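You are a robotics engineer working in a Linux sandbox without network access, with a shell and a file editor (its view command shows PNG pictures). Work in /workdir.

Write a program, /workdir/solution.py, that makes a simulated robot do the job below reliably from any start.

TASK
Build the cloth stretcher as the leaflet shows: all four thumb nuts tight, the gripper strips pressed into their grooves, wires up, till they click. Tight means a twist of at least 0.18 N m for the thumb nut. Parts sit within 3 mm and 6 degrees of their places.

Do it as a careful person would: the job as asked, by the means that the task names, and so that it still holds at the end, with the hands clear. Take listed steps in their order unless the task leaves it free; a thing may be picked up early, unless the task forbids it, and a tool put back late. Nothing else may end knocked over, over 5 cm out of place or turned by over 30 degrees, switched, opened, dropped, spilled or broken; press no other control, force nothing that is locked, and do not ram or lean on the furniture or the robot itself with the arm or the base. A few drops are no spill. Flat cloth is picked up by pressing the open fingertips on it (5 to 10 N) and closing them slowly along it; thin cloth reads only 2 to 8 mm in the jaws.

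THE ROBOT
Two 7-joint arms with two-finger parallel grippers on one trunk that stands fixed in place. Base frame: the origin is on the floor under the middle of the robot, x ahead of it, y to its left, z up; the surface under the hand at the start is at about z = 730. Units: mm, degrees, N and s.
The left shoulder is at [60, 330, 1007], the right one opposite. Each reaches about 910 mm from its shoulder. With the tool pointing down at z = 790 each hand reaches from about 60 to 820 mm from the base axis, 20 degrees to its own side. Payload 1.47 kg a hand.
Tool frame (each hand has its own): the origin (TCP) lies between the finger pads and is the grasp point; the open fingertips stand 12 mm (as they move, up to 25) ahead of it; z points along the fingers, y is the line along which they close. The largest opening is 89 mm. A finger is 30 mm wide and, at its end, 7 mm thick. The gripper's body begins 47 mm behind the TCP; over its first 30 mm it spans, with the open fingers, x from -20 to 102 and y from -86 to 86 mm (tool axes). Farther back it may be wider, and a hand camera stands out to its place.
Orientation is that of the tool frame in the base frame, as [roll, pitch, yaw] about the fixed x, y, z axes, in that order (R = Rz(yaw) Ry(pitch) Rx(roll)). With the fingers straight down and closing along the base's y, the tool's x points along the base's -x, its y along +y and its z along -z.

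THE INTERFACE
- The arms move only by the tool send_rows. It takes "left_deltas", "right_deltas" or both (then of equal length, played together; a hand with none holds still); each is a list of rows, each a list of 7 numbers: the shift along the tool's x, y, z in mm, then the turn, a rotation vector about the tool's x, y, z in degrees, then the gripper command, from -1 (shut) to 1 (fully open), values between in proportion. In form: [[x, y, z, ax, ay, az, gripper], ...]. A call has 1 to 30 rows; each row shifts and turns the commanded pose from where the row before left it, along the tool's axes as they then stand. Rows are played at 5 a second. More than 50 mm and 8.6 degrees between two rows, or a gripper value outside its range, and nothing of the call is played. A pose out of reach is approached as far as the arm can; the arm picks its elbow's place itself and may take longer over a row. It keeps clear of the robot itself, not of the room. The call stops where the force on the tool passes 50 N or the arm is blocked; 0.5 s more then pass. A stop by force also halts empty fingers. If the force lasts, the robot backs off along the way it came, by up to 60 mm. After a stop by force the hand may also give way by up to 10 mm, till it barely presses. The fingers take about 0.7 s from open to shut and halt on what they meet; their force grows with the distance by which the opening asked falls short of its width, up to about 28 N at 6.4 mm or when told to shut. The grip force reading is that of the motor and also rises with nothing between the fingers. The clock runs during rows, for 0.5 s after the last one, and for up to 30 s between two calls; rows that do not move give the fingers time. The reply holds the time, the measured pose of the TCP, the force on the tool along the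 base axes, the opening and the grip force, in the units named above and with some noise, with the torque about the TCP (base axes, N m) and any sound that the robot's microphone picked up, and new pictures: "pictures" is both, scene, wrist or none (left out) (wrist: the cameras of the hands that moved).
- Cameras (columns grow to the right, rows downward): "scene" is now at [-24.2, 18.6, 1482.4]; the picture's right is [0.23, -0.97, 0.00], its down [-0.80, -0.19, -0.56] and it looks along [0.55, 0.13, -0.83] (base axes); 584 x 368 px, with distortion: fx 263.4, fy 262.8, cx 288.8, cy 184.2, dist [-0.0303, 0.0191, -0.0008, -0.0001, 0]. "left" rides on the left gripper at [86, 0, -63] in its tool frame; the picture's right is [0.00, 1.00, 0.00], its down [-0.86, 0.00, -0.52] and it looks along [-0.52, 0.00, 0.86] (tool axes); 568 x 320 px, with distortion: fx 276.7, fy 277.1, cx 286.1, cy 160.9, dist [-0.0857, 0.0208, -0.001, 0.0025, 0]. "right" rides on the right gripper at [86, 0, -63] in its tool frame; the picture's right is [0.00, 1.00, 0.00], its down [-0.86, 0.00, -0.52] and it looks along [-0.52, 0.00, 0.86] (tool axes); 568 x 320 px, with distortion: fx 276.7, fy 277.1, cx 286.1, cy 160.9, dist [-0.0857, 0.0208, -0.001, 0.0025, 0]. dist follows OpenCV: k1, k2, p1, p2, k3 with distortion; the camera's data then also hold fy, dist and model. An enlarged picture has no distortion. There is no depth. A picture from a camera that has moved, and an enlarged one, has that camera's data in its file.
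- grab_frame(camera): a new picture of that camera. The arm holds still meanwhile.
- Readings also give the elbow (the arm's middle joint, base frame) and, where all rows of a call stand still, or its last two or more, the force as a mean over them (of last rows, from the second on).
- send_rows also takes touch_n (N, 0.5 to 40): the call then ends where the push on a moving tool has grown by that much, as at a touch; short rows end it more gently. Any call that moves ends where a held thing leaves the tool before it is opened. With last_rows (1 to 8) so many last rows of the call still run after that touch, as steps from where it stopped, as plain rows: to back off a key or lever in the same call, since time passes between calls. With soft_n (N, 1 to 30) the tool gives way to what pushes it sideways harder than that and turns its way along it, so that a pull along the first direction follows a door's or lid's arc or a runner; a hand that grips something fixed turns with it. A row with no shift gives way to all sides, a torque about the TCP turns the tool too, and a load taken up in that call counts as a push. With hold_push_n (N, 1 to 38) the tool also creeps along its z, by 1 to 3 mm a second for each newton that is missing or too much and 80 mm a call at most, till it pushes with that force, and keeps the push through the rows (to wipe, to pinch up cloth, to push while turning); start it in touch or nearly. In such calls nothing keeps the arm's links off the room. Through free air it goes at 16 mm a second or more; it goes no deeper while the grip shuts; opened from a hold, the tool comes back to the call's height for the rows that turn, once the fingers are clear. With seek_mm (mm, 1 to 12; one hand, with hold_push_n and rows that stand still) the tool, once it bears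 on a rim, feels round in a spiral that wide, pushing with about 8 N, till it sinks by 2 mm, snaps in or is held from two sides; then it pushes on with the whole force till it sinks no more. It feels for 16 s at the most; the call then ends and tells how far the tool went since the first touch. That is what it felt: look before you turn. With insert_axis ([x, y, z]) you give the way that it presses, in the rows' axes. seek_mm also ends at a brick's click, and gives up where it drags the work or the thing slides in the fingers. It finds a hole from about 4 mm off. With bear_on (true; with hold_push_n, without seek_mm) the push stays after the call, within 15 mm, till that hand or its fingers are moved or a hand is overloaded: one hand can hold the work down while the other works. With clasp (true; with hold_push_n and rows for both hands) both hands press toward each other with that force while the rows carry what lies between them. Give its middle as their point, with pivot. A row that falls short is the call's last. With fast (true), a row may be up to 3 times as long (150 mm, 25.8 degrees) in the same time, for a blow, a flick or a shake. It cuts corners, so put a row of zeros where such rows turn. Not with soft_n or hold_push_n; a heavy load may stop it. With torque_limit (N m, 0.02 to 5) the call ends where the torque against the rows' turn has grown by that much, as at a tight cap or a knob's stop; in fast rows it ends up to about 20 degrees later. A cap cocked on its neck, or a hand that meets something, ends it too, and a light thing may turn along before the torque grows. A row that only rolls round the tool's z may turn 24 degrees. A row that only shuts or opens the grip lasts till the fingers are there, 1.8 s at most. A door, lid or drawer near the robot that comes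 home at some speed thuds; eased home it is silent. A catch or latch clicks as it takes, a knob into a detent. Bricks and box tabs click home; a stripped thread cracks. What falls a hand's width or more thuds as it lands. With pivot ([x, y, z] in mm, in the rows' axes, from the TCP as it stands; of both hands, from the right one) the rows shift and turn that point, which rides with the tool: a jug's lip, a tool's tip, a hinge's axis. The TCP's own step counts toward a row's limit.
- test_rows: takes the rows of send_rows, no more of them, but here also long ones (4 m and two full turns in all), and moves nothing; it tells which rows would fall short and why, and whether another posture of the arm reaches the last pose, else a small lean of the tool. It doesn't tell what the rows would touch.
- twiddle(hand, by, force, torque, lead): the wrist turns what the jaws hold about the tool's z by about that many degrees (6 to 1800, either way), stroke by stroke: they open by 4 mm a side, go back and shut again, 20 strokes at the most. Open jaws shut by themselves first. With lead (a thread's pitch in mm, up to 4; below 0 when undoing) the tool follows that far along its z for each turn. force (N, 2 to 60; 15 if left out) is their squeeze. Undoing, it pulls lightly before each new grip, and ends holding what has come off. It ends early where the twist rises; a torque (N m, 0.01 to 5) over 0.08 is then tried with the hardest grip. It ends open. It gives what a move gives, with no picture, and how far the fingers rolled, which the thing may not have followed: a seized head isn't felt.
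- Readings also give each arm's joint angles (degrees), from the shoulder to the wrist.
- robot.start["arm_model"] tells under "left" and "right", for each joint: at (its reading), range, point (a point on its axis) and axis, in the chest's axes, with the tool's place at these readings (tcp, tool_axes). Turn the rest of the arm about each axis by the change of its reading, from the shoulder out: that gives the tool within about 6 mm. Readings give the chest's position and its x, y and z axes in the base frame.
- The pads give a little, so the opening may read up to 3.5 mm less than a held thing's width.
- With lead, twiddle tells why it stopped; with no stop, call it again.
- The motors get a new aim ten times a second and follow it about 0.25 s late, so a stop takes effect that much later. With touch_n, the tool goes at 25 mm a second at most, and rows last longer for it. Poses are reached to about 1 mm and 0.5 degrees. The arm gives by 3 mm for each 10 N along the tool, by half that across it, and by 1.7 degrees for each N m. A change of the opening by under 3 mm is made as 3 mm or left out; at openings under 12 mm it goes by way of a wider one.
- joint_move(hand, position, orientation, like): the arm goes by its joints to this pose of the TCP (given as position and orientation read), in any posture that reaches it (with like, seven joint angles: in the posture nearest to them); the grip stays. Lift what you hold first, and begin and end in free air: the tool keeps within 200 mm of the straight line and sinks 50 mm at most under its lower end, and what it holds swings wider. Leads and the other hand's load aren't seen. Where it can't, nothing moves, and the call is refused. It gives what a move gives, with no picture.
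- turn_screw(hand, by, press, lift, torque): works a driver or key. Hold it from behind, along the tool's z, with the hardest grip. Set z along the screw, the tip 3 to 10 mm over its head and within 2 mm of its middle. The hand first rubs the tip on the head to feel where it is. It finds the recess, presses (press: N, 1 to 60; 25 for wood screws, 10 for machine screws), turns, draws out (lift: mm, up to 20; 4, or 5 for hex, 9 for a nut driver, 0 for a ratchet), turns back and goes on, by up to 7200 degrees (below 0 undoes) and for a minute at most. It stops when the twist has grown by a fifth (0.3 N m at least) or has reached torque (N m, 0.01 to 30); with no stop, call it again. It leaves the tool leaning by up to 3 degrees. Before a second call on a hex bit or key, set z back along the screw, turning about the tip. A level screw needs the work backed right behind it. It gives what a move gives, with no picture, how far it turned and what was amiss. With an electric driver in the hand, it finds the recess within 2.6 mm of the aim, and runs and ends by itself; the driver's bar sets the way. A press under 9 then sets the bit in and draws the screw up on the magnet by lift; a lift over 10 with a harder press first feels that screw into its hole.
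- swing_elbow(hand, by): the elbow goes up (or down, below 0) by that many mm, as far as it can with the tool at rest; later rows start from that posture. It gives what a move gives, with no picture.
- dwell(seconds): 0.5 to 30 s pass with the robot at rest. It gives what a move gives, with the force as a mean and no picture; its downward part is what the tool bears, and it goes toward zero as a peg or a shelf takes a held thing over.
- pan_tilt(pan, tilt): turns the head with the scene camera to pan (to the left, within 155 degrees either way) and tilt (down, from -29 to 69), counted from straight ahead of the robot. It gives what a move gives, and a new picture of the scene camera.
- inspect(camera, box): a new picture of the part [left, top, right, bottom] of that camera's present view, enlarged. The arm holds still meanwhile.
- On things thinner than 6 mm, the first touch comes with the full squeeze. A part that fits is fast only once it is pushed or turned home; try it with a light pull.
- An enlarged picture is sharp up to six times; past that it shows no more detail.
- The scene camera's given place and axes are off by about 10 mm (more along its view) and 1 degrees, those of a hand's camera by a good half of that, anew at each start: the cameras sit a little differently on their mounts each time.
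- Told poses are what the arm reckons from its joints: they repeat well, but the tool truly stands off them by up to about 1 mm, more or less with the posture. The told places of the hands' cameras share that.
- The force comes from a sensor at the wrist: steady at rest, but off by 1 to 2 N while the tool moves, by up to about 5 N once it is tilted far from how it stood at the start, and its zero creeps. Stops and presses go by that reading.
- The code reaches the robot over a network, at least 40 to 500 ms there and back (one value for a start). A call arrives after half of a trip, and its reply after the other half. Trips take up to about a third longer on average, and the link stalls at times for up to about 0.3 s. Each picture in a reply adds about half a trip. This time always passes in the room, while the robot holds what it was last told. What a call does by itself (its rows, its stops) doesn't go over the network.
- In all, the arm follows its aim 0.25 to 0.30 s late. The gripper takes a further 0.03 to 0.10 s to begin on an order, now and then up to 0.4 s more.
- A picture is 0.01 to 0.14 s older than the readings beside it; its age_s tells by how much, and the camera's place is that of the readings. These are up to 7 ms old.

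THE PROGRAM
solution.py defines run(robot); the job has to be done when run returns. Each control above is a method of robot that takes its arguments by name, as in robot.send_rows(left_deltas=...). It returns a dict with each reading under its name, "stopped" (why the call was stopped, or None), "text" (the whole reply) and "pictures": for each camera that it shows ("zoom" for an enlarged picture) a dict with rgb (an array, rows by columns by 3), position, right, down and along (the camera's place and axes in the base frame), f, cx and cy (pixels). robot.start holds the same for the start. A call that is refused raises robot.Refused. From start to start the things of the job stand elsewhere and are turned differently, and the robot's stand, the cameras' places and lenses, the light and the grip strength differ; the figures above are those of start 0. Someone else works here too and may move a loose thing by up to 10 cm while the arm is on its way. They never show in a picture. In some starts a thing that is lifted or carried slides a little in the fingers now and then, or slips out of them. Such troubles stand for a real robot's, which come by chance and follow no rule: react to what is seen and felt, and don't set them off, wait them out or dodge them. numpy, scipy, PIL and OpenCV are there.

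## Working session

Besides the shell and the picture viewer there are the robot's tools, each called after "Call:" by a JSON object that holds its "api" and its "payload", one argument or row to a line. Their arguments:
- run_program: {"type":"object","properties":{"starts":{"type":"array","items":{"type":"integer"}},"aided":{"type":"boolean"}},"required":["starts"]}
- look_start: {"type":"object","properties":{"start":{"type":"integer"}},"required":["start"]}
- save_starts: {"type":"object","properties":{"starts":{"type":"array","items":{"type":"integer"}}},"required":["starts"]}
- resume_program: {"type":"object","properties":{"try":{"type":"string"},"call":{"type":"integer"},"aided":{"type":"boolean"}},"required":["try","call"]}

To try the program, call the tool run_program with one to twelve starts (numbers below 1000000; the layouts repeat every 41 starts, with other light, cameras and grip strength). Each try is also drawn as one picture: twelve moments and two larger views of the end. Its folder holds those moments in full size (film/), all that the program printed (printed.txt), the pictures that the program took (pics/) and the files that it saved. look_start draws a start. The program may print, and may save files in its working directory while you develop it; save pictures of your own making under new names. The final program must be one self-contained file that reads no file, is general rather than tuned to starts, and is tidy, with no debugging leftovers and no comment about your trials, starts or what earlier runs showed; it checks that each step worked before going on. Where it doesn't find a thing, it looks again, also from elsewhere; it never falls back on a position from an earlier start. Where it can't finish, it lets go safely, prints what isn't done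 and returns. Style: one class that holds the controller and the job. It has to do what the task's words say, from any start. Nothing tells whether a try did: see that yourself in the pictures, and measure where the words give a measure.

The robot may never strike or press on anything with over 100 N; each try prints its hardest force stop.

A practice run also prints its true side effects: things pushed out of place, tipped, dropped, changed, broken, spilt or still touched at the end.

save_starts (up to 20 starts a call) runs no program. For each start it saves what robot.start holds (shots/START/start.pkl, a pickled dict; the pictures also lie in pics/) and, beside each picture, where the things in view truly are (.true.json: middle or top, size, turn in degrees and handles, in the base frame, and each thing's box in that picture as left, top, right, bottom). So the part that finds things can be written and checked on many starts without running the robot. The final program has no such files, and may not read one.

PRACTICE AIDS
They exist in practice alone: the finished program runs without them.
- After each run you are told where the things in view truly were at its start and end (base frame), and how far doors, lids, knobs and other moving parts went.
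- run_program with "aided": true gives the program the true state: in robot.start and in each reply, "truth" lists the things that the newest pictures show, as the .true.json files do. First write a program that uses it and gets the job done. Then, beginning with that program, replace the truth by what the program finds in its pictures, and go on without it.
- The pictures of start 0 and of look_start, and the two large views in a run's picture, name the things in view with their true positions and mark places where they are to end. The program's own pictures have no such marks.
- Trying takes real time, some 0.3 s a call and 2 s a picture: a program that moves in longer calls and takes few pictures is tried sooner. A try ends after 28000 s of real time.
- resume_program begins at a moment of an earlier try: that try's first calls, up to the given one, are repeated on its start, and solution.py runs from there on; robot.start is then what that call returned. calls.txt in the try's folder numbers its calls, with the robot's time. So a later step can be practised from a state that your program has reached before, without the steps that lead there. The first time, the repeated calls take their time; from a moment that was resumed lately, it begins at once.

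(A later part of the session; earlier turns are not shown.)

```bash
cd /workdir; cat src/40_pick.py
```

```text
    # ------------------------------------------------------------ planning grasps

    @staticmethod
    def grasps(kind, pose):
        """Ways to take a part from its upper side, each with the tool's pose in the part's frame, the cheapest first."""
        shape, hold = SHAPES[kind], HOLDS[kind]
        middle = pose @ shift(*shape.middle)
        if kind == 'nut':
            flat = abs(pose[2, 2]) > .99
            yaws = range(0, 360, 15) if flat else heading(pose[:3, 2]) + np.array([0, 180])
            sides, width = [shift(*middle[:3, 3]) @ turn(z=yaw) for yaw in yaws], shape.size[1]
            half = 7 * abs(pose[2, 2]) + 13 * norm(pose[:2, 2]) * (.6 if abs(pose[2, 2]) > .3 else 1)
        else:
            roll = max((0, 90, 180, 270), key=lambda roll: (middle @ turn(x=roll))[2, 2])
            sides = [middle @ turn(x=roll) @ turn(z=yaw) for yaw in (0, 180)]
            width, half = shape.size[[2, 1] if roll % 180 else [1, 2]] / (1, 2)
        options = []
        ends = (-.42 * shape.size[0], .42 * shape.size[0]) if shape.size[0] > 200 else ()
        shallow = (2 * half - 7,) if 2 * half > max(hold.heights) + 10 else ()
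        steepest = 60 if kind == 'nut' else 48
        for spot, (rank, height), lean in itertools.product(hold.spots + ends, enumerate(hold.heights + shallow), range(-steepest, steepest + 1, 12)):
            tip = min(height, max(2 * half - 6, 3)) - half + 16 * abs(np.sin(np.radians(lean)))
            ahead = 11 * np.clip(lean / 24, -1, 1) * (kind == 'nut')
            local = shift(spot - ahead, 0, tip) @ turn(y=lean) @ FINGERS_DOWN @ shift(z=-fingertip(width))
            for side in sides:
                tool = inverse(pose) @ side @ local
                if side is sides[0] and gap(placed((tool, gripper_boxes(width + 8)[-5:])), placed((np.eye(4), shape.bulk))) < 3:
                    break
                options.append(Record(tool=tool, width=width, firm=spot not in ends and height not in shallow,
                                      cost=(spot / 45) ** 2 + .4 * rank + 2 * (height in shallow) + abs(lean) / 24 + (lean / 30) ** 2))
        return sorted(options, key=lambda grasp: grasp.cost)

    def effort(self, hand, pose, width, obstacles, rise=0., twist_limit=150):
        """What it costs to work at this pose with the jaws this wide; infinite if out of reach or in the way of things."""
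        strain = max(self.strain(hand, shift(z=up) @ pose, twist_limit) for up in {0, rise})
        if strain == np.inf:
            return strain
        spans = gripper_boxes(width)
        spans[:, 0, 2] -= 40
        other = gap(placed((pose, spans)), self.parked[OTHER[hand]], 50)
        tips, body = gap(placed((pose, spans[:2])), obstacles, 5), gap(placed((pose, spans[2:])), obstacles, 15)
        return strain + (15 - body) / 10 + (50 - other) / 30 if tips > .9 and body > 3 and other > 0 else np.inf

    def pick_effort(self, hand, pose, grasp, obstacles):
        """The cost of taking a part that lies in this pose, and the opening to come with."""
        for room, extra in ((14, 0), (7, .7)):
            cost = self.effort(hand, pose @ grasp.tool, grasp.width + room, obstacles)
            if cost < np.inf:
                return cost + extra, grasp.width + room
        return np.inf, None

    def open_places(self, kind):
        taken = [part.place for part in self.parts if part.kind == kind and part.carrier == 'base']
        return [place for place in PLACES[kind] if all(apart(place, other)[0] > 1 for other in taken)]

    def best_place(self, hand, kind, grasp, obstacles):
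        """The easiest of the open places for a part in this grasp: its cost and the part's pose on the base."""
        options = [(np.inf, None)]
        if grasp.firm and -grasp.tool[2, 2] > (.98 if kind == 'nut' else .6) and abs(grasp.tool[2, 1]) < .1:
            for place in self.open_places(kind):
                yaws = [-self.polar(hand, self.base.pose @ place @ grasp.tool)[5]] if kind == 'nut' else (0, 180)
                for yaw in yaws:
                    tool = self.base.pose @ place @ shift(z=1.5) @ turn(z=yaw) @ grasp.tool
                    cost = self.effort(hand, tool, grasp.width + 8, obstacles, HOLDS[kind].depth + 12)
                    options.append((cost, place @ turn(z=yaw)))
        return min(options, key=lambda option: option[0])

    def direct_plan(self, part, pose):
        """The best hand and grasp to take a part from this pose straight to a place, or None."""
        obstacles, best = self.obstacles([part]), None
        for grasp, hand in itertools.product(self.grasps(part.kind, pose), HANDS):
            if best and grasp.cost >= best.cost:
                break
            if self.strain(hand, pose @ grasp.tool) < np.inf:
                cost = grasp.cost + self.best_place(hand, part.kind, grasp, obstacles)[0]
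                if cost < (best.cost if best else np.inf):
                    effort, opening = self.pick_effort(hand, pose, grasp, obstacles)
                    if cost + effort < (best.cost if best else np.inf):
                        best = Plan(hand, grasp, opening, cost + effort)
        return best

    def pick_plans(self, part, pose, extra=()):
        """All ways to take a part up from this pose, roughly the best first."""
        obstacles = self.obstacles([part], extra)
        for grasp, hand in itertools.product(self.grasps(part.kind, pose), HANDS):
            effort, opening = self.pick_effort(hand, pose, grasp, obstacles)
            if effort < np.inf:
                yield Plan(hand, grasp, opening, grasp.cost + effort)

    def loose_plans(self, part):
        """Ways to take a bar with the jaws level and askew to it, so that it falls into line as they close."""
        obstacles, body = self.obstacles([part]), placed((part.pose, part.shape.bulk))
        roll = wrap(np.degrees(np.arctan2(part.pose[2, 1], part.pose[2, 2])), 90)
        level = part.pose @ shift(*part.shape.middle) @ turn(x=-roll) @ shift(*-part.shape.middle)
        for grasp, skew, hand in itertools.product(self.grasps(part.kind, level), (0, 15, -15, 30, -30), HANDS):
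            pivot = apply(level @ grasp.tool, (0, 0, fingertip(grasp.width)))
            pose = shift(*pivot) @ turn(z=skew) @ shift(*-pivot) @ level
            tool = pose @ grasp.tool
            if self.strain(hand, tool) < np.inf and gap(placed((shift(z=9) @ pose, part.shape.bulk)), obstacles, 1) > 0:
                openings = (width for width in np.arange(grasp.width + 10, OPEN, 6)
                            if gap(placed((tool @ shift(z=9), gripper_boxes(width)[:2])), body, 5) > 3)
                opening = next(openings, None)
                if opening and (effort := self.effort(hand, tool, opening, obstacles)) < np.inf:
                    yield Plan(hand, grasp, opening, grasp.cost + effort + abs(skew) / 20, inverse(part.pose) @ pose)

    def free_spots(self, part):
        """Level poses on the mat with room around the part, those between the hands first."""
        obstacles, spots = self.obstacles([part], self.building_site(part.kind)), []
        room = part.shape.bulk + [[-16], [16]]
        room[:, :, 2] = 1.5, 60
        here = inverse(self.mat.pose) @ self.pose_of(part)
        nearby = [shift(*here[:2, 3]) @ turn(z=heading(here[:3, 0])) @ shift(0, y) for y in (14, -14, 11, -11, 20, -20)]
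        depth, yaws = (100, (0,)) if part.kind == 'nut' else (150, (0, 45, 90, 135))
        grid = [shift(x, y) @ turn(z=yaw) for x in range(-depth, depth + 1, 25) for y in range(-425, 426, 25) for yaw in yaws]
        grid.sort(key=lambda spot: max(norm((apply(self.mat.pose, spot[:3, 3]) - self.shoulder[hand])[:2]) for hand in HANDS))
        for spot in (nearby if part.kind == 'brace' else []) + grid:
            pose = self.mat.pose @ shift(z=8) @ spot
            overhang = abs(apply(spot, [(s * .3 * part.shape.size[0], 0, 0) for s in (-1, 1)]))[:, :2] - (160, 435)
            if overhang.max() <= 0 and gap(placed((pose, room)), obstacles, 1) > 0:
                spots.append(pose)
        return spots

    @staticmethod
    def rests(kind, grasp):
        """Costs and poses over a spot in which a part in this grasp can be let go. A tilted nut falls flat by itself."""
        axis = unit(grasp.tool[:3, 1] * (1, 1, 0)) if kind == 'nut' else np.array([1., 0, 0])
        hand = gripper_boxes(grasp.width + 10)
        for angle in (0, 30, -30, 90, -90, 180) if kind == 'nut' else (0, 90, -90, 180):
            rest = turn(*angle * axis) @ shift(*-SHAPES[kind].middle)
            tool, underside = rest @ grasp.tool, lowest(rest, SHAPES[kind].bulk)
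            drop = max(0, underside - lowest(tool, hand[:2]) + 1.5)
            if tool[2, 2] < -.45 and abs(tool[2, 1]) < .5 and drop < 6 and lowest(tool, hand[2:]) > underside - drop + 3:
                yield (angle / 20) ** 2 + drop / 2 + 6 * (1 + tool[2, 2]), shift(z=drop - underside) @ rest

    def way_down(self, part, plans, good=lambda pose: True):
        """One of the plans and a pose on a free spot to lay the part down in: upright and such that good(pose), or handy to turn further."""
        def turning_grasps(rest):
            return [grasp for grasp in self.grasps(part.kind, rest) if part.kind != 'nut'
                    or any(turned[2, 2] > rest[2, 2] + .5 for _, turned in self.rests(part.kind, grasp))][:12]

        options = sorted(((plan.cost + cost, plan, rest) for plan in plans for cost, rest in self.rests(part.kind, plan.grasp)),
                         key=lambda option: option[0])
        options = [option for option in options if option[0] < options[0][0] + 6]
        options = [option for hand in HANDS for option in [option for option in options if option[1].hand == hand][:5]]
        options = [(plan, rest, turning_grasps(rest) if rest[2, 2] < .8 else None) for _, plan, rest in sorted(options, key=lambda option: option[0])]
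        obstacles, spots = self.obstacles([part]), self.free_spots(part)
        good_spot = functools.cache(lambda k: good(spots[k]))
        for limit, k, (plan, rest, grasps) in itertools.product((1.5, 4), range(min(len(spots), 160)), options):
            poses = [spots[k] @ turn(z=yaw) @ rest for yaw in range(0, 360, 45 if part.kind == 'nut' else 180)]
            efforts = [self.effort(plan.hand, pose @ plan.grasp.tool, plan.grasp.width + 10, obstacles, 25) for pose in poses]
            for effort, pose in sorted(zip(efforts, poses), key=lambda option: option[0]):
                if effort < limit and (good_spot(k) if grasps is None else any(
                        self.pick_effort(hand, pose, grasp, obstacles)[0] < limit for grasp in grasps for hand in HANDS)):
                    return plan, pose
        return None, None

    # ------------------------------------------------------------ taking up and putting down

    def take(self, part, plan):
        """Takes a part up: the grip, a short lift and a look at how it sits."""
        hand = plan.hand
        self.park(OTHER[hand])
        part.origin = part.pose @ plan.askew
        self.seize(part, plan)
        self.lift(hand)
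        self.feel(hand, self.snap(hand))

    def lift(self, hand):
        """Lifts the held part straight up; if something is over it, first back along the fingers or along its length."""
        def room(step):
            path = [step / 2 + 4 * UP] + [step + height * UP for height in (4, 20, 40, 60, 80)]
            return min(-1, *[self.clearance(hand, shift(*point) @ start, obstacles) for point in path])

        start, obstacles, along = self.aim[hand], self.obstacles(), self.pose_of(self.held[hand])[:3, 0]
        step = max(0 * UP, -55 * start[:3, 2], *[distance * along for distance in (25, -25, 50, -50)], key=room)
        if step.any():
            self.line(hand, shift(*step + 4 * UP) @ start, (5, 3), touch_n=15)
        self.back_off(hand, shift(z=30) @ self.aim[hand], (8, 3))

    def seize(self, part, plan):
        """Grips a part after a last look and a guarded approach."""
        hand, grasp = plan.hand, plan.grasp
        self.grip[hand] = 2 * plan.opening / OPEN - 1
        self.travel(hand, self.pose_of(part) @ plan.askew @ grasp.tool @ shift(z=-55))
        view, before = self.snap(hand), part.pose
        result = self.fit([view], [part], [(part, (1.2, 1.2, .6, .5, .5, .7))], (3, 2, 1.2, .8))[0]
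        if result.share < .45 or self.tint([view], part) < .3:
            part.pose = before
            raise Trouble(f'the {part.kind} is no longer where it was')
        goal = self.pose_of(part) @ plan.askew @ grasp.tool
        self.close_on(hand, goal, grasp.width, part.kind)
        part.pose = inverse(grasp.tool)
        part.pose[[0, 2], 3] -= (inverse(goal) @ self.tool(hand))[[0, 2], 3]
        part.carrier, part.grasp, self.held[hand] = hand, grasp, part

    def reach_in(self, hand, goal, kind):
        """Moves the open fingers in around something, ready to stop at a touch."""
        self.line(hand, goal @ shift(z=-24))
        if self.line(hand, goal, (5, 3), touch_n=7)['stopped'] and apart(self.tool(hand), goal)[0] > 2:
            self.line(hand, goal @ shift(z=-55))
            self.give_up(hand, goal, f'the fingers met something beside the {kind}')

    def close_on(self, hand, goal, width, kind):
        opening = self.width(hand)
        self.reach_in(hand, goal, kind)
        self.set_jaws(hand, 0)
        if not -4.5 < self.width(hand) - width < 4:
            self.set_jaws(hand, max(opening, self.width(hand) + 8))
            self.line(hand, goal @ shift(z=-55))
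            self.give_up(hand, goal, f'the fingers did not close well on the {kind}')

    def back_off(self, hand, pose, pace=(12, 4)):
        """A straight move to a pose, or as near to it as the arm reaches."""
        self.line(hand, self.from_polar(hand, self.within_reach(hand, self.polar(hand, pose))), pace)

    def feel(self, hand, view):
        """Checks how the held part sits between the pads, and follows it if it has slid."""
        part = self.held[hand]
        share = self.fit([view], [part], [(part, (.6, .3, .6, .3, .3, .3))], (2, 1.4, 1, .7))[0].share
        for sigma in (1.5, 5):
            if share < .65:
                before = part.pose
                self.search([view], part, np.eye(3), (sigma, .2, .7 * sigma, .2, sigma, .2))
                better = self.fit([view], [part], [(part, (1, .3, 1, .3, 1, .3))], (1.5, 1, .7))[0].share
                share, part.pose = (better, part.pose) if better > share + .15 else (share, before)
        part.grasp = Record(tool=inverse(part.pose), width=part.grasp.width, firm=part.grasp.firm, cost=0.)

    def let_go(self, hand, carrier=None, room=10):
        """Opens the jaws a little and backs away along the fingers."""
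        part, tool = self.held[hand], self.tool(hand)
        part.pose = (inverse(self.base.pose) if carrier else np.eye(4)) @ tool @ part.pose
        part.carrier, self.held[hand] = carrier, None
        self.set_jaws(hand, part.grasp.width + room)
        self.back_off(hand, self.aim[hand] @ shift(z=-48))

    def put_down(self, hand, pose):
        """Sets the held part down in this pose."""
        part = self.held[hand]
        self.travel(hand, shift(z=20) @ pose @ inverse(part.pose))
        self.feel(hand, self.snap(hand))
        goal = pose @ inverse(part.pose)
        self.line(hand, shift(z=10) @ goal)
        self.line(hand, shift(z=-1.5) @ goal, (3, 3), touch_n=3)
        self.let_go(hand)
        part.sure = False

    def set_aside(self, hand, good=lambda pose: True):
        """Lays the held part down on a free spot."""
        part = self.held[hand]
        plans = [Plan(hand, part.grasp)]
        poses = self.way_down(part, plans, good)[1], self.way_down(part, plans)[1], part.origin
        self.put_down(hand, next(pose for pose in poses if pose is not None))

    def move_aside(self, part, good):
        """Lays a part down anew, the right way up or nearer to that, and such that good(pose); tells whether there was a way."""
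        if part.kind != 'nut' and part.pose[2, 2] < .5 and self.roll_over(part, good):
            return True
        plans = list(self.pick_plans(part, part.pose))
        if part.kind != 'nut' and all(plan.cost > 4 for plan in plans):
            plans += itertools.islice(self.loose_plans(part), 40)
        plan, pose = self.way_down(part, plans, good)
        if plan:
            self.take(part, plan)
            self.put_down(plan.hand, pose)
        return plan is not None or (not plans and self.drag(part))

    def fingertip_poses(self, point):
        """Poses that set the shut fingertips down on a point, each with a cost."""
        for yaw, lean in itertools.product(range(0, 360, 30), (0, 12, -12, 24, -24, 40, -40)):
            pose = point @ turn(z=yaw) @ turn(y=lean) @ FINGERS_DOWN @ shift(-13 * np.sign(lean), 0, -fingertip(0))
            yield abs(lean) / 12 + abs(wrap(yaw, 180)) / 90, pose

    def drag(self, part):
        """Draws a part that cannot be gripped into the open, with the shut fingertips on its top; tells whether there was a way."""
        obstacles, middle = self.obstacles([part]), apply(part.pose, part.shape.middle)
        top = shift(*middle) @ shift(z=(abs(part.pose[2, 1:3]) @ part.shape.size[1:]) / 2) @ turn(z=heading(part.pose[:3, 0]))
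        now, options = gap(placed((part.pose, part.shape.bulk)), obstacles), []
        tall = abs(part.pose[2, 1:3]) @ part.shape.size[1:] > .8 * abs(part.pose[2, 1:3]) @ part.shape.size[:0:-1]
        for distance, angle in itertools.product((20, 40, 70), range(0, 360, 180 if tall else 45)):
            step = distance * (top @ turn(z=angle))[:3, 0]
            way = [placed((shift(*share * step + 2 * UP) @ part.pose, part.shape.bulk)) for share in (.25, .5, .75, 1)]
            if min(gap(body, obstacles) for body in way) > min(now, 0) - 1 and self.ground(middle + 2 * step) > self.table:
                plans = itertools.islice(self.pick_plans(part, shift(*step) @ part.pose), 4)
                options.append((min((plan.cost for plan in plans), default=20) + distance / 40, len(options), step))
        for _, _, step in sorted(options):
            presses = [(cost + sum(self.effort(hand, shift(*share * step) @ pose, 0, obstacles) for share in (0, .5, 1)), hand, pose)
                       for cost, pose in self.fingertip_poses(top) for hand in HANDS]
            cost, hand, pose = min(presses, key=lambda press: press[0])
            if cost < np.inf:
                break
        else:
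            return False
        self.park(OTHER[hand])
        self.grip[hand] = -1.
        self.travel(hand, pose @ shift(z=-50))
        self.line(hand, shift(z=6) @ pose)
        if self.line(hand, shift(z=-8) @ pose, (2, 2), touch_n=3)['stopped']:
            rows = self.still(hand, 4) + self.rows(hand, [self.aim[hand], shift(*step) @ self.aim[hand]], (4, 2))
            self.send(hand, rows, hold_push_n=5, insert_axis=(-pose[2, :3]).tolist())
        part.pose, part.sure = shift(*.7 * (self.tool(hand) - pose)[:2, 3]) @ part.pose, False
        self.back_off(hand, shift(z=6) @ self.aim[hand] @ shift(z=-45))
        return True

    def handovers(self, part, plan):
        """Ways to pass a bar to the other hand a quarter turn nearer to upright: cost, the bar's pose and the other's grasp."""
        giver, taker, obstacles = plan.hand, OTHER[plan.hand], self.obstacles([part])
        faces = [turn(x=roll) for roll in (0, 90, -90, 180)]
        first = min(faces, key=lambda face: face[:3, 2] @ plan.grasp.tool[:3, 2])
        second = next(face for face in faces if abs(face[:3, 2] @ first[:3, 2]) < .5)
        fingers = placed((plan.grasp.tool, gripper_boxes(plan.grasp.width + 14)))
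        grasps = [grasp for grasp in self.grasps(part.kind, inverse(second)) if grasp.firm
                  and gap(placed((grasp.tool, gripper_boxes(grasp.width + 14))), fingers) > 10][:4]
        sides = [np.array([0, s * SIDE[giver], 1]) / np.sqrt(2) for s in (1, -1)]
        normals = [first[:3, 2], second[:3, 2]]
        slant = frame(np.c_[(*sides, np.cross(*sides))] @ np.c_[(*normals, np.cross(*normals))].T, 0)
        for grasp, x, y, z, yaw in itertools.product(grasps, (400, 480), (-120, 0, 120), (80, 190), (-20, 0, 20)):
            pose = shift(x, y, self.table + z) @ turn(z=yaw) @ slant
            tools = (giver, pose @ plan.grasp.tool), (taker, pose @ grasp.tool)
            cost = grasp.cost + z / 100 + sum(self.strain(hand, tool) + (self.polar(hand, tool)[5] / 120) ** 2 for hand, tool in tools)
            if cost < np.inf and gap(placed((pose, part.shape.bulk), *[(tool, gripper_boxes(50)) for _, tool in tools]), obstacles) > 25:
                yield cost, pose, grasp

    def roll_over(self, part, good):
        """Turns a bar that lies on its side or back by passing it from hand to hand; tells whether there was a way."""
        plans = sorted(self.pick_plans(part, part.pose), key=lambda plan: plan.cost)[:16]
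        options = [(plan.cost + cost, plan, pose, grasp) for plan in plans for cost, pose, grasp in self.handovers(part, plan)]
        if not options:
            return False
        _, plan, pose, grasp = min(options, key=lambda option: option[0])
        giver, taker = plan.hand, OTHER[plan.hand]
        self.take(part, plan)
        self.travel(giver, pose @ inverse(part.pose))
        self.feel(giver, self.snap(giver))
        self.seize(part, Plan(taker, grasp, grasp.width + 14))
        self.held[giver] = None
        self.set_jaws(giver, plan.grasp.width + 14)
        self.back_off(giver, self.aim[giver] @ shift(z=-70))
        self.park(giver)
        self.feel(taker, self.snap(taker))
        self.set_aside(taker, good)
        return True
```

```bash
cd /workdir; cat src/50_build.py src/60_fasten.py src/70_run.py
```

```text
    # ------------------------------------------------------------ making room

    def studs_in_reach(self, pose, limit):
        """Whether a hand that points straight down reaches each stud of a base in this pose."""
        return all(min(norm(self.wrist(hand, pose @ place @ shift(z=50) @ FINGERS_DOWN)) for hand in HANDS) < limit for place in PLACES['nut'])

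    def working_pose(self):
        """Where the base has to stand for all studs to be in reach: as near as can be to where it is."""
        fixtures = placed(*[(f.pose, f.boxes) for f in self.fixtures])
        if not self.studs_in_reach(self.base.pose, 636):
            for step in sorted(itertools.product(range(-110, 1, 5), range(-60, 61, 5)), key=norm):
                pose = shift(*step) @ self.base.pose
                if self.studs_in_reach(pose, 628) and gap(placed((pose @ shift(z=9), FINISHED)), fixtures) > 7:
                    return pose
        return self.base.pose

    def building_site(self, kind):
        """The room that the stretcher takes up by the time this kind of part is due, on its way to the working pose too."""
        if kind in ('cheek', 'brace'):
            return [(self.base.pose @ place, SHAPES['cheek'].bulk) for place in PLACES['cheek']]
        goal = self.working_pose()
        return [(blend(self.base.pose, goal, share), FINISHED) for share in (0, .5, 1)]

    def hemmed_in(self, part, pose, site):
        """Whether a part in this pose is in the stretcher's way, or would be hard to take from beside it."""
        room = gap(placed((pose, part.shape.bulk)), placed(*site), 90)
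        if not 8 < room < 90:
            return room <= 8
        enough = max(3, min((plan.cost for plan in itertools.islice(self.pick_plans(part, pose), 12)), default=np.inf) + .5)
        return enough < np.inf and not any(plan.cost < enough for plan in self.pick_plans(part, pose, site))

    def make_room(self):
        """Moves the parts that would be hemmed in, while they are still easy to take."""
        for part in self.loose():
            site = self.building_site(part.kind)
            if part.kind != 'cheek' and self.hemmed_in(part, part.pose, site):
                part = part if part.sure else self.examine(part)
                if self.hemmed_in(part, part.pose, site):
                    self.move_aside(part, lambda pose: not self.hemmed_in(part, pose, site))

    def slide_base(self, goal):
        """Slides the stretcher over the mat by its brace."""
        brace = next(part for part in self.built() if part.kind == 'brace')
        obstacles, width, options = self.obstacles([brace]), brace.shape.size[1], []
        for hand, yaw, spot in itertools.product(HANDS, (0, 180), (0, -25, 25)):
            grasp = brace.place @ turn(z=yaw) @ shift(spot, 0, 20) @ FINGERS_DOWN @ shift(z=-fingertip(width))
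            cost = self.effort(hand, self.base.pose @ grasp, width + 14, obstacles, 75) + self.strain(hand, shift(z=75) @ goal @ grasp)
            options.append((cost + abs(spot) / 25, len(options), hand, grasp))
        cost, _, hand, grasp = min(options)
        if cost == np.inf:
            raise Trouble('no hand reaches the brace to slide the stretcher')
        self.hover(hand, shift(z=75) @ self.base.pose @ grasp, width + 14, brace)
        self.close_on(hand, self.base.pose @ grasp, width, 'brace')
        before = self.tool(hand)
        self.line(hand, shift(*(goal - self.base.pose)[:2, 3]) @ self.aim[hand], (4, 2), touch_n=20)
        self.base.pose = shift(*(self.tool(hand) - before)[:2, 3]) @ self.base.pose
        self.set_jaws(hand, width + 14)
        self.back_off(hand, shift(z=75) @ self.aim[hand])
        self.sight(hand, brace, brace.place)

    def hover(self, hand, pose, opening, part):
        """Takes an empty hand to a pose over a part of the stretcher and sights that part."""
        self.park(OTHER[hand])
        self.grip[hand] = 2 * opening / OPEN - 1
        self.travel(hand, pose)
        return self.sight(hand, part, part.place)

    # ------------------------------------------------------------ building

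    def fetch(self, kind):
        """Takes up a part of this kind in a grasp that suits one of its places; returns the hand."""
        if not self.loose(kind):
            self.survey()
        if not self.loose(kind):
            self.mirages.clear()
            self.vain_searches += 1
            raise Trouble(f'no loose {kind} is in sight')
        part = min(self.loose(kind), key=lambda part: (
            self.noted(self.setbacks, kind, part.pose) + norm(part.pose[:2, 3] - (300, 0)) / 400 - part.score))

        def handy(pose):
            plan = self.direct_plan(part, pose) if kind != 'nut' or pose[2, 2] > .995 else None
            return plan is not None and plan.cost < 3.5

        for moves_left in range(4, -1, -1):
            part = self.examine(part)
            self.setbacks.append((kind, part.pose[:3, 3]))
            if handy(part.pose) or not moves_left or not self.move_aside(part, handy):
                break
        plan = self.direct_plan(part, part.pose)
        if not plan:
            raise Trouble(f'there is no way to take the {kind} to its place')
        self.take(part, plan)
        return plan.hand

    def watch(self, hand, part, place):
        """Brings the free hand to where its camera sees this place from the side."""
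        watcher, goal = OTHER[hand], self.base.pose @ place
        marks = apply(goal, [(x * part.shape.size[0] / 2, 0, HOLDS[part.kind].depth + 4) for x in (-1.05, -.8, .8, 1.05)])
        target, solids = marks.mean(0), self.obstacles(extra=self.arm(hand)[:2])
        aims = []
        for bearing, tilt, further in itertools.product(range(45, 136, 15), (62, 52, 42), (1, 1.3)):
            aim = (turn(z=SIDE[watcher] * bearing) @ turn(y=tilt))[:3, 2] * further
            lengthwise = 0 if part.kind == 'nut' else (unit(aim[:2]) @ goal[:2, 0]) ** 2
            aims.append((aim, .7 * lengthwise + (62 - tilt) / 25 + further + 4 * hidden(marks, target + 310 * aim, solids).mean()))
        stand = self.viewpoint(watcher, target, 310, aims, beside=self.whole_arm(hand, room=20))
        if stand.cost < np.inf:
            self.grip[watcher] = 1.
            self.travel(watcher, stand.pose, optional=True)

    def side_views(self, camera, part, place):
        """Enlarged views of a part and its place, end by end."""
        half, station = part.shape.size[0] / 2, Record(pose=np.eye(4), kind='error')
        spans = [(-half, half)] if half < 100 or camera == 'scene' else [(-half, 0), (0, half)]
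        poses = self.pose_of(part), self.base.pose @ place
        marks = [[apply(pose, (x, 0, z)) for pose in poses for x in span for z in (0, part.shape.size[2])] for span in spans]
        return [view for points in marks if (view := self.zoom_on(camera, points, 22, station))]

    def find_tilt(self, views, cheek):
        """Sets a cheek to the tilt in its slot that fits the views best."""
        options = []
        for tilt in (0, 2, -2, 4, -4):
            cheek.pose = cheek.place @ turn(x=tilt)
            share = self.fit(views, [cheek], [(cheek, (.4, .4, .3, 1, .05, .15))], (1.6, 1, .7))[0].share
            options.append((share - .01 * abs(tilt), tilt, cheek.pose))
            if share > .85:
                break
        cheek.pose = max(options)[2]

    def sight(self, hand, part, place):
        """Finds the part, the base and the parts that take it, from all three cameras at once."""
        views = [self.snap(hand), *self.side_views(OTHER[hand], part, place), *self.side_views('scene', part, place)]
        for view in views[1:]:
            view.tools[hand] = views[0].tools[hand]
        seats = [other for other in self.built() if other.kind in HOLDS[part.kind].seats and other.carrier]
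        frames = [(self.base, (1.5, 1.5, .7, .1, .1, .4)), *self.stations(views[::-1], (1, 1, 1, .15, .15, .15))]
        for other in self.built():
            if other.fast and other.kind != 'nut' and not any(other is seat for seat in seats):
                other.pose = other.place
        self.locate_base(views, frames, without=part)
        for seat in seats:
            if seat.kind == 'cheek':
                self.find_tilt(views, seat)
        frames += [(seat, (.4, .4, .1, .5 if seat.kind == 'cheek' else .05, .05, .15)) for seat in seats]
        parts = [part] + [other for other in self.built() if other is not part]
        loose = (3, .4, 2, .4, 2, .4) if part.carrier == hand else (1, 1, 1, 1, 1, 1)
        result = self.fit(views, parts, [(part, loose), *frames], (2.5, 1.6, 1, .7, .5))[0]
        if result.share < .75:
            self.search(views, part, np.eye(3), 2 * np.array(loose))
            result = self.fit(views, parts, [(part, loose), *frames], (2.5, 1.6, 1, .7, .5))[0]
        return result

    def ends(self, part, place):
        """Where the two ends of a part's underside are, from their places and in the frame of the place."""
        ends = np.array([(s * min(100, part.shape.size[0] / 2), 0, 0) for s in (-1, 1)])
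        return apply(inverse(self.base.pose @ place) @ self.pose_of(part), ends) - ends

    def rims(self, kind, place):
        """How far the two rims that take a part's ends truly lie from their places, in the frame of the place."""
        seats = [part for part in self.built() if part.kind in HOLDS[kind].seats and part.carrier]
        offsets = np.zeros((2, 3))
        for k, s in enumerate((-1, 1) if seats else ()):
            rim = s * min(100, SHAPES[kind].size[0] / 2), 0, HOLDS[kind].rim
            seat = min(seats, key=lambda seat: abs(apply(inverse(seat.place) @ place, rim)[1]))
            offsets[k] = apply(inverse(place) @ seat.pose @ inverse(seat.place) @ place, rim) - rim
        return offsets

    def way_in(self, part, place, scatter=None):
        """Tool poses that take the held part into its place: the end far from the fingers first, each end aimed at its own rim.

        The aim is set off by scatter (along, and across at each end); without it, the way goes on from where the part is.
        """
        hold, half = HOLDS[part.kind], min(100, part.shape.size[0] / 2)
        first = int(part.grasp.tool[0, 3] < 0)
        drops = np.radians(hold.slope) * half * np.array([-1, 1]) * (2 * first - 1)
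        rims, ends = self.rims(part.kind, place), self.ends(part, place)
        top = min(hold.depth + 6, (ends[:, 2] + drops * ramp(ends[:, 2].mean(), hold.level - 3, hold.level)).max())
        marks = top, hold.rim + .5, hold.rim - .8, hold.rim - 5, hold.rim - 8, hold.level, hold.level - 3, -2.5
        heights = np.array(sorted((z for z in marks if -2.5 <= z <= top), reverse=True))
        settled = np.clip(rims[:, 0].mean(), -.5, .5)
        along = np.interp(heights - hold.rim, (-8, -5, -.8, .5), (settled, rims[1 - first, 0], rims[1 - first, 0], rims[first, 0]))
        along += ends[:, 0].mean() - along[0] if scatter is None else scatter[0]
        across = ends[:, 1] if scatter is None else rims[:, 1] + scatter[1:]
        yaw = np.degrees(np.diff(across)[0] / 2 / half) * (part.kind != 'nut')
        slopes = np.degrees(drops[1] / half) * ramp(heights, hold.level - 3, hold.level)
        return [self.base.pose @ place @ shift(x, across.mean(), z) @ turn(0, slope, yaw) @ inverse(part.pose)
                for x, z, slope in zip(along, heights, slopes)]

    def insert(self, hand, place):
        """Lowers the held part into its place. On a rim it feels round for the way in; failing that, it lifts and aims anew."""
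        part, hold, chance = self.held[hand], HOLDS[self.held[hand].kind], np.random.default_rng(0)
        before, move = np.inf, None
        for attempt in range(24):
            if self.sight(hand, part, place).share < .45:
                raise Trouble(f'the {part.kind} does not show well in the fingers')
            ends = self.ends(part, place)
            heights = ends[:, 2]
            if heights.min() < hold.depth + 2 and abs(ends - self.rims(part.kind, place))[:, :2].max() > 3.5:
                self.line(hand, shift(z=hold.depth + 10 - heights.min()) @ self.aim[hand], (4, 2))
                move = None
                continue
            if heights.max() < hold.home:
                return
            if move and (move == 'aim' or before - heights.mean() > 1.5):
                move = 'push'
            else:
                move = 'feel' if move == 'push' and heights.min() > hold.home - 1 else 'aim'
            before = heights.mean()
            if move == 'feel':
                self.send(hand, self.still(hand, 5), hold_push_n=8, seek_mm=3, insert_axis=(-self.tool(hand)[2, :3]).tolist())
            elif move == 'push':
                self.lower(hand, self.way_in(part, place), 7)
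            else:
                self.line(hand, shift(z=3) @ self.aim[hand], (3, 2))
                self.lower(hand, self.way_in(part, place, min(.1 * attempt, .8) * chance.standard_normal(3).clip(-2, 2)), 4)
            self.note('insert', attempt, self.ends(part, place)[:, 2].mean(), self.ends(part, place), self.rims(part.kind, place)[:, :2], self.load(hand), move)
        raise Trouble(f'the {part.kind} does not go into its place')

    def lower(self, hand, path, force):
        self.line(hand, path[0], (4, 2))
        self.send(hand, self.rows(hand, [self.aim[hand], *path[1:]], (1.6, 1)) + self.still(hand), touch_n=force)

    def add(self, kind):
        """Fetches a part, sets it in its place and checks that it stays there when let go."""
        hand = self.fetch(kind)
        part = self.held[hand]
        cost, place = self.best_place(hand, kind, part.grasp, self.obstacles())
        if cost == np.inf:
            raise Trouble(f'the {kind} has slid too far in the fingers')
        self.travel(hand, shift(z=HOLDS[kind].depth + 12) @ self.base.pose @ place @ inverse(part.pose))
        if kind != 'nut':
            self.watch(hand, part, place)
        self.insert(hand, place)
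        part.place = place
        self.let_go(hand, 'base')
        part.pose = part.pose if kind == 'nut' else place
        self.check_seated(part, self.sight(hand, part, place), HOLDS[kind].home)
        part.fast = kind not in ('nut', 'strip')

    def check_seated(self, part, sighting, height):
        """A part that does not show in its place, at most this high, counts as loose again."""
        ends = self.ends(part, part.place)
        self.note('confirm', sighting, ends)
        if sighting.share < .5 or ends[:, 2].max() > height or abs(ends[:, :2]).max() > 2.5:
            part.pose, part.carrier, part.sure = self.pose_of(part), None, False
            self.mirages.append((part.kind, part.pose[:3, 3]))
            raise Trouble(f'the {part.kind} does not sit in its place')

    # ------------------------------------------------------------ fastening

    def tighten(self, nut):
        """Turns a nut down its stud till the twist rises, and checks that it bears on the rail."""
        def around(hand, height):
            axis = (self.base.pose @ nut.place @ shift(*self.rims('nut', nut.place).mean(0)[:2], height + 3))[:3, 3]
            return shift(*axis) @ turn(z=heading(axis - self.shoulder[hand]) + 75) @ FINGERS_DOWN @ shift(z=-fingertip(width))

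        width, tight = nut.shape.size[1], False
        hand = min(HANDS, key=lambda hand: self.strain(hand, around(hand, 24)) + apart(self.tool(hand), around(hand, 24))[0] / 500)
        for _ in range(7):
            self.check_seated(nut, self.hover(hand, around(hand, 24), width + 12, nut), HOLDS['nut'].home)
            height = self.ends(nut, nut.place)[:, 2].mean()
            if tight and height < 2.5:
                nut.fast = True
                return
            self.reach_in(hand, around(hand, max(height, 0)), 'nut')
            reply = self.call('twiddle', hand=hand, by=1200, force=15, torque=TIGHT, lead=THREAD_PITCH)
            tight = 'rose to the torque' in (reply['stopped'] or '')
            nut.pose = nut.place @ shift(z=max(0, height - THREAD_PITCH * reply.get('fingers rolled', 0) / 360))
            self.back_off(hand, shift(z=22) @ self.aim[hand])
        raise Trouble('the nut does not get tight')

    def press_pose(self, strip, spot):
        """The best hand, and its pose in the base's frame, to press on a spot along a strip with shut fingers."""
        obstacles, options = self.obstacles([strip]), []
        for hand, (cost, pose) in itertools.product(HANDS, self.fingertip_poses(strip.place @ shift(spot, 0, 16))):
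            cost += self.effort(hand, self.base.pose @ pose, 0, obstacles, 30)
            options.append((cost + apart(self.tool(hand), self.base.pose @ pose)[0] / 1000, len(options), hand, pose))
        if min(options)[0] == np.inf:
            raise Trouble('no hand reaches the strip to press it')
        return min(options)[2:]

    def press(self, strip):
        """Presses a strip down, a little harder at each step, till it clicks."""
        for spot in (0, -30, 30):
            hand, pose = self.press_pose(strip, spot)
            self.check_seated(strip, self.hover(hand, shift(z=30) @ self.base.pose @ pose, 0, strip), HOLDS['strip'].home)
            self.line(hand, shift(z=6) @ self.base.pose @ pose)
            heard = self.line(hand, shift(z=-5) @ self.base.pose @ pose, (1.6, 2), touch_n=4).get('heard', '')
            while 'snap' not in heard and self.load(hand)[2] < HARDEST_PRESS and (self.tool(hand) - self.base.pose @ pose)[2, 3] > -6:
                step = np.r_[(GIVE * self.load(hand))[:2], -2.5]
                heard = self.line(hand, shift(*step) @ self.aim[hand], (1.3, 2)).get('heard', '')
            self.note('pressed', heard, self.load(hand), (self.tool(hand) - self.base.pose @ pose)[:3, 3])
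            self.line(hand, shift(z=35) @ self.aim[hand], (6, 2))
            self.check_seated(strip, self.hover(hand, shift(z=30) @ self.base.pose @ pose, 30, strip), HOLDS['strip'].home)
            if 'snap' in heard:
                strip.fast = True
                return
        raise Trouble('the strip does not click')

    # ------------------------------------------------------------ the job

    def get_ready(self):
        for hand in HANDS:
            self.unwind(hand)
        self.calibrate()

    def next_step(self, kind):
        """Does the next thing that this step of the leaflet needs."""
        unfastened = [part for part in self.built() if part.kind == kind and not part.fast]
        if unfastened and kind in ('nut', 'strip'):
            (self.tighten if kind == 'nut' else self.press)(unfastened[0])
        elif unfastened:
            part = unfastened[0]
            stand = self.best_viewpoint(self.pose_of(part)[:3, 3], 300, self.about(UP))
            self.check_seated(part, self.hover(stand.hand, stand.pose, OPEN, part), HOLDS[kind].home)
            part.fast = True
        else:
            self.make_room()
            if kind not in ('cheek', 'brace') and apart(self.working_pose(), self.base.pose)[0] > 1:
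                self.slide_base(self.working_pose())
            self.add(kind)

    def missing(self, kind):
        return len(PLACES[kind]) - sum(part.kind == kind and part.fast for part in self.parts)

    def free_hands(self):
        """Draws both hands back and lays down what they hold."""
        for hand in sorted(HANDS, key=lambda hand: -self.tool(hand)[2, 3]):
            part = self.held[hand]
            if not part:
                self.set_jaws(hand, max(self.width(hand) + 8, 20))
            if self.clearance(hand, self.tool(hand), self.obstacles()) < 10:
                self.back_off(hand, shift(z=20 + (HOLDS[part.kind].depth if part else 20)) @ self.aim[hand], (5, 3))
        for hand in HANDS:
            if self.held[hand]:
                self.park(OTHER[hand])
                self.set_aside(hand)

    def persist(self, done, step, tries):
        """Repeats a step till done() holds. After a trouble it frees the hands and looks the table over."""
        shaken = False
        while not done():
            try:
                if shaken and self.mat:
                    self.free_hands()
                    self.survey()
                shaken = False
                step()
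                self.dead_ends, self.vain_searches = [], 0
            except Trouble as trouble:
                self.note('TROUBLE', trouble)
                shaken, tries = True, tries - 1
                if not tries:
                    raise

    def run(self):
        try:
            self.persist(lambda: self.fixtures, self.get_ready, 3)
            home = self.base.pose
            for kind in PLACES:
                self.persist(lambda: not self.missing(kind), lambda: self.next_step(kind), 12)
            self.persist(lambda: apart(self.base.pose, home)[0] < 40, lambda: self.slide_base(home), 2)
        except Trouble as trouble:
            print(f'Stopped: {trouble}.')
        for leave in (self.free_hands, *[lambda hand=hand: self.park(hand) for hand in HANDS]):
            try:
                leave()
            except Trouble as trouble:
                print(f'While leaving: {trouble}.')
        undone = [f'{self.missing(kind)} x {kind}' for kind in PLACES if self.missing(kind)]
        print('Not done: ' + ', '.join(undone) + '.' if undone else 'The stretcher is built.')


def run(robot):
    StretcherJob(robot).run()
```

```bash
cd /workdir; cat sol_stress.py sol_main.py ctx.sh; cat sq.py; sed -n 1,200p devjob.py | cut -c1-220
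```

```text
import sys
sys.path.insert(0,'/workdir')
from devjob import *
ODDS={'cheek':.08,'brace':.3,'cross rail':.25,'side rail':.25,'nut':.4,'strip':.4}
class Stop(BaseException): pass
class Stress(Dev):
    armed=False
    def fetch(s,kind):
        h=super().fetch(kind);k=(kind,s.missing(kind))
        s.armed=k not in s.seen and s.rng.random()<ODDS[kind];s.seen.add(k);return h
    def travel(s,hand,goal,optional=False):
        if s.armed and s.held[hand]:
            s.armed=False;p=s.held[hand]
            legs=s.route(hand,s.aim[hand],goal)
            if legs:
                rows=[r for leg in legs for r in s.rows(hand,leg,(45,14))]
                k=max(2,int(len(rows)*s.rng.uniform(.45,.95)))
                rows=rows[:k]+[r[:6]+[1.] for r in rows[k:k+1]]
                s.send(hand,rows,fast=True);s.grip[hand]=1.;s.send(hand,s.still(hand,2))
                s.note('DROP',p.kind,'at',apply(inverse(s.base.pose),s.pose_of(p)[:3,3]))
                s.held[hand]=None;s.parts=[q for q in s.parts if q is not p];raise Trouble('dropped on purpose')
        super().travel(hand,goal,optional)
    def persist(s,done,step,tries): super().persist(done,step,min(tries,8))
    def call(s,c,**a):
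        if s.n>1350 or time.time()-s.t0>3000: raise Stop()
        return super().call(c,**a)
def run(robot):
    j=Stress(robot);j.seen=set();j.rng=np.random.default_rng(int(re.search(r'start(\d+)',os.getcwd())[1]))
    try:
        j.run();j.keep('end',[]);j.note('END','cpu',time.process_time(),'real',time.time()-j.t0)
    except Stop: j.note('STOPPED')
    except Exception as e:
        j.note(traceback.format_exc());print('FAIL',e)
import sys
sys.path.insert(0,'/workdir')
from devjob import *
def run(robot):
    j=Dev(robot)
    try:
        j.run();j.keep('end',[]);j.note('END','cpu',time.process_time(),'real',time.time()-j.t0)
    except Exception as e:
        j.note(traceback.format_exc());print('FAIL',e)
#!/bin/bash
# ctx.sh RUN_startS from to
awk -v a=$2 -v b=$3 '$1>=a && $1<=b' runs/$1/log.txt | sed 's/the commanded pose now lies.*//; s/stopped in row/row/; s/the force on the tool changed by as much as was asked/TOUCH/' | cut -c1-${4:-260}
echo -- joints; awk -v a=$2 -v b=$3 '$1>=a && $1<=b' runs/$1/joints.txt | sed 's/  */ /g' | cut -c1-170
"""summary with routine items squeezed out"""
import subprocess,sys,re
t=subprocess.run(['python','sm.py',sys.argv[1]],capture_output=True,text=True).stdout
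t=re.sub(r' TIGHTEN \.\d\dz\S+ tw\d+ \.\d\dz\S+ tw\d+T \.\d\dz\S+',' T',t)
t=re.sub(r' PRESS \.\d\dz\S+ P:snap \.\d\dz\S+',' P',t)
t=re.sub(r' \.[89]\dz-?\d\.\d| \.00z-?\d\.\d','',t);t=re.sub(r' U(?= )','',t)
t=t.replace('cross rail','cr').replace('side rail','sr').replace('  ',' ').replace('runs/','').replace('the ','')
t=re.sub(r'((?: \| [^|]*?!![^|]*)) ?(?:\1)+',r'\1 (rep)',t)
print(t)
"""Development wrapper: logs, overlays and checkpoints."""
import glob,sys,os,time,pickle,re,traceback
sys.path.insert(0,'/workdir')
import core
from core import *
np.set_printoptions(precision=2,suppress=True,linewidth=190)
def p6(M): return np.r_[M[:3,3],rotation_of(M)]
def fmt(x):
    if isinstance(x,(float,np.floating)): return '%.2f'%x
    if isinstance(x,np.ndarray) and x.shape==(4,4): return str(p6(x))
    if isinstance(x,Record): return '{'+' '.join(f'{k}={fmt(v)}' for k,v in vars(x).items() if k in('share','count','kind','hand','cost','opening','pose','tint','grasp','tool'))+'}'
    if isinstance(x,(list,tuple)): return '('+' '.join(fmt(v) for v in x)+')'
    return re.sub(r'\s+',' ',str(x))
class Dev(StretcherJob):
    def __init__(s,robot):
        super().__init__(robot);s.n=0;s.t0=time.time();s.pics=0
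    def note(s,*a):
        with open('log.txt','a') as f: f.write(f"{s.n} t{s.reading['time_s']:.0f} "+' '.join(fmt(x) for x in a)+'\n')
    def call(s,c,**a):
        s.n+=1;r=super().call(c,**a)
        t=r.get('text','')
        extra=[l for l in t.split('\n') if not re.match(r'(time_s|left_|right_|chest|head pan|picture|left joints|right joints|$)',l)]
        if c not in('grab_frame','inspect','pan_tilt') and (extra or r.get('stopped')):
            s.note('  >',c,{k:v for k,v in a.items() if 'deltas' not in k and k!='orientation'},' | '.join(extra)[:400])
        return r
    def overlay(s,tag,views,parts):
        os.makedirs('ov',exist_ok=True)
        for k,v in enumerate(views):
            im=np.ascontiguousarray(v.picture['rgb'][...,::-1])
            for p in parts:
                P,_,cam=s.visible(v,p,s.bystanders(parts))
                for u in project(v.picture,apply(inverse(cam),P)): cv2.circle(im,tuple(int(a) for a in u*16),14,(0,0,255) if p.carrier in HANDS else(0,255,0),-1,cv2.LINE_AA,4)
            cv2.putText(im,f'{s.n} {tag}',(3,14),0,.5,(0,255,255),1);cv2.imwrite(f'ov/{s.n:04d}_{tag}_{k}.jpg',im,[cv2.IMWRITE_JPEG_QUALITY,92])
    def keep(s,tag,views):
        os.makedirs('st',exist_ok=True)
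        V=[Record(**{k:({} if k=='cache' else x) for k,x in vars(v).items()}) for v in views]
        st={k:v for k,v in vars(s).items() if k not in('robot','lastviews')};st['reading']={k:v for k,v in s.reading.items() if k not in('pictures','truth')}
        pickle.dump((st,V,s.robot.start if tag=='stock' else None),open(f'st/{s.n:04d}_{tag}.pkl','wb'))
    def restore(s,f):
        st=pickle.load(open(f,'rb'))[0];st['reading'].update({k:v for k,v in s.robot.start.items() if k!='pictures'});vars(s).update(st)
        s.robot.start['pictures']=pickle.load(open(sorted(glob.glob('/workdir/runs/*_start%s/st/*stock.pkl'%re.search(r'_start(\d+)',f)[1]))[0],'rb'))[2]['pictures']
        for p in s.parts+[s.mat]: p.shape=SHAPES[p.kind]
        for x in s.fixtures:
            if x.boxes.shape==LEAFLET.shape and np.allclose(x.boxes,LEAFLET): x.boxes=LEAFLET
    def take_stock(s,wide,views):
        s.keep('stock',[wide]+views);t=time.process_time();super().take_stock(wide,views)
        s.note('stock',time.process_time()-t,*[f"{p.kind[:2]}{np.round(apply(p.pose,p.shape.middle)[:2]).astype(int)}{p.score:.2f}" for p in s.loose()],len(s.fixtures));s.overlay('stock',views,s.loose())
    def pin_down(s,views,rough):
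        s.rough=rough;p=super().pin_down(views,rough);s.note('identify',p,p.fit,'tilt',angle_between(p.pose[:3,2],UP));s.overlay('id',views,[p])
        s.keep('id',views)
        return p
    def take(s,part,plan):
        s.note('take',part.kind,plan.hand,plan.grasp,plan.opening,float(plan.cost),p6(plan.askew)[3:].round());super().take(part,plan);s.note('taken w',s.width(plan.hand))
    def feel(s,hand,view):
        p=s.held[hand];b=p.pose;s.keep('feel',[view]);super().feel(hand,view);s.note('feel',s.fit([view],[p],[],(.5,))[0],'moved',np.r_[(p.pose-b)[:3,3],rotation_of(p.pose@inverse(b))]);s.overlay('feel',[view],[p])
    def locate_base(s,views,frames,without=None):
        b=s.base.pose;s.keep('base',views);s.lastviews=views
        try: super().locate_base(views,frames,without)
        except Trouble:
            s.overlay('basefail',views,s.built());raise
    def sight(s,hand,part,place):
        b,p=s.base.pose,part.pose;r=super().sight(hand,part,place);V=s.lastviews;del s.lastviews
        s.note('sight',r,'part',np.r_[(part.pose-p)[:3,3],rotation_of(part.pose@inverse(p))],'base',p6(inverse(b)@s.base.pose)[[0,1,5]],'ends',s.ends(part,place),'tilt',*[rotation_of(c.pose@inverse(c.place))[0] for c in 
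        s.overlay('sight',V,s.built()+[p for p in s.held.values() if p]);return r
    def follow(s,hand,rows,stopped,in_air):
        t=s.aim[hand]
        for r in rows: t=t@shift(*r[:3])@turn(*r[3:6])
        if not stopped:
            with open('res.txt','a') as f: f.write(' '.join('%.2f'%x for x in np.r_[s.n,bool(in_air),(s.tool(hand)-t)[:3,3],rotation_of(s.tool(hand)@inverse(t)),s.load(hand)])+'\n')
        super().follow(hand,rows,stopped,in_air)
    def travel(s,hand,goal,optional=False):
        try: super().travel(hand,goal,optional)
        except Trouble:
            s.failed=hand,goal;s.keep('travel',[]);raise
        with open('joints.txt','a') as f: f.write(f"{s.n} {hand} {np.array(s.reading[hand+'_joint angles'])} {s.reading[hand+'_elbow'][2]} {s.polar(hand,goal)} {norm(s.elbow(hand,None)-s.elbow(hand,s.tool(hand))):.0f} {n
    def unwind(s,hand):
        s.note('UNWIND',hand,s.reading[hand+'_joint angles']);super().unwind(hand)
    def watch(s,hand,part,place):
        super().watch(hand,part,place);s.note('watch',s.polar(OTHER[hand],s.tool(OTHER[hand])))
    def put_down(s,hand,pose):
        s.note('put_down',hand,pose);super().put_down(hand,pose)
    def tighten(s,p):
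        s.keep('tighten',[]);s.note('TIGHTEN');super().tighten(p)
    def press(s,p):
        s.keep('press',[]);s.note('PRESS');super().press(p)
    def slide_base(s,g):
        s.keep('slide',[]);s.note('SLIDE',(g-s.base.pose)[:2,3]);super().slide_base(g);s.note('slid',s.base.pose)
    def make_room(s):
        s.keep('room',[]);t=time.process_time();super().make_room();s.note('room cpu',time.process_time()-t)
    def move_aside(s,p,good):
        s.keep('aside',[]);s.note('ASIDE',p.kind);r=super().move_aside(p,good);s.note('aside',r);return r
    def way_down(s,*a):
        t=time.process_time();r=super().way_down(*a);s.note('way_down cpu',time.process_time()-t);return r
    def drag(s,p):
        s.note('DRAG',p.kind);return super().drag(p)
    def sweep(s):
        if s.unseen(): s.note('SWEEP',s.unseen())
        super().sweep()
    def find_parts(s,views,kinds,middle,span):
        hand=views and views[0].camera!='scene'
        if hand: s.args=kinds,middle,span;s.keep('sweep',views)
        n=len(s.parts);t=time.process_time();super().find_parts(views,kinds,middle,span)
        if hand: s.note('swept',middle,time.process_time()-t,*[(p,p.score) for p in s.parts[n:]])
    def roll_over(s,p,good):
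        s.note('ROLL');return super().roll_over(p,good)
    def add(s,kind):
        s.keep('add',[]);s.note('ADD',kind,'cpu',time.process_time(),'real',time.time()-s.t0);super().add(kind)
```

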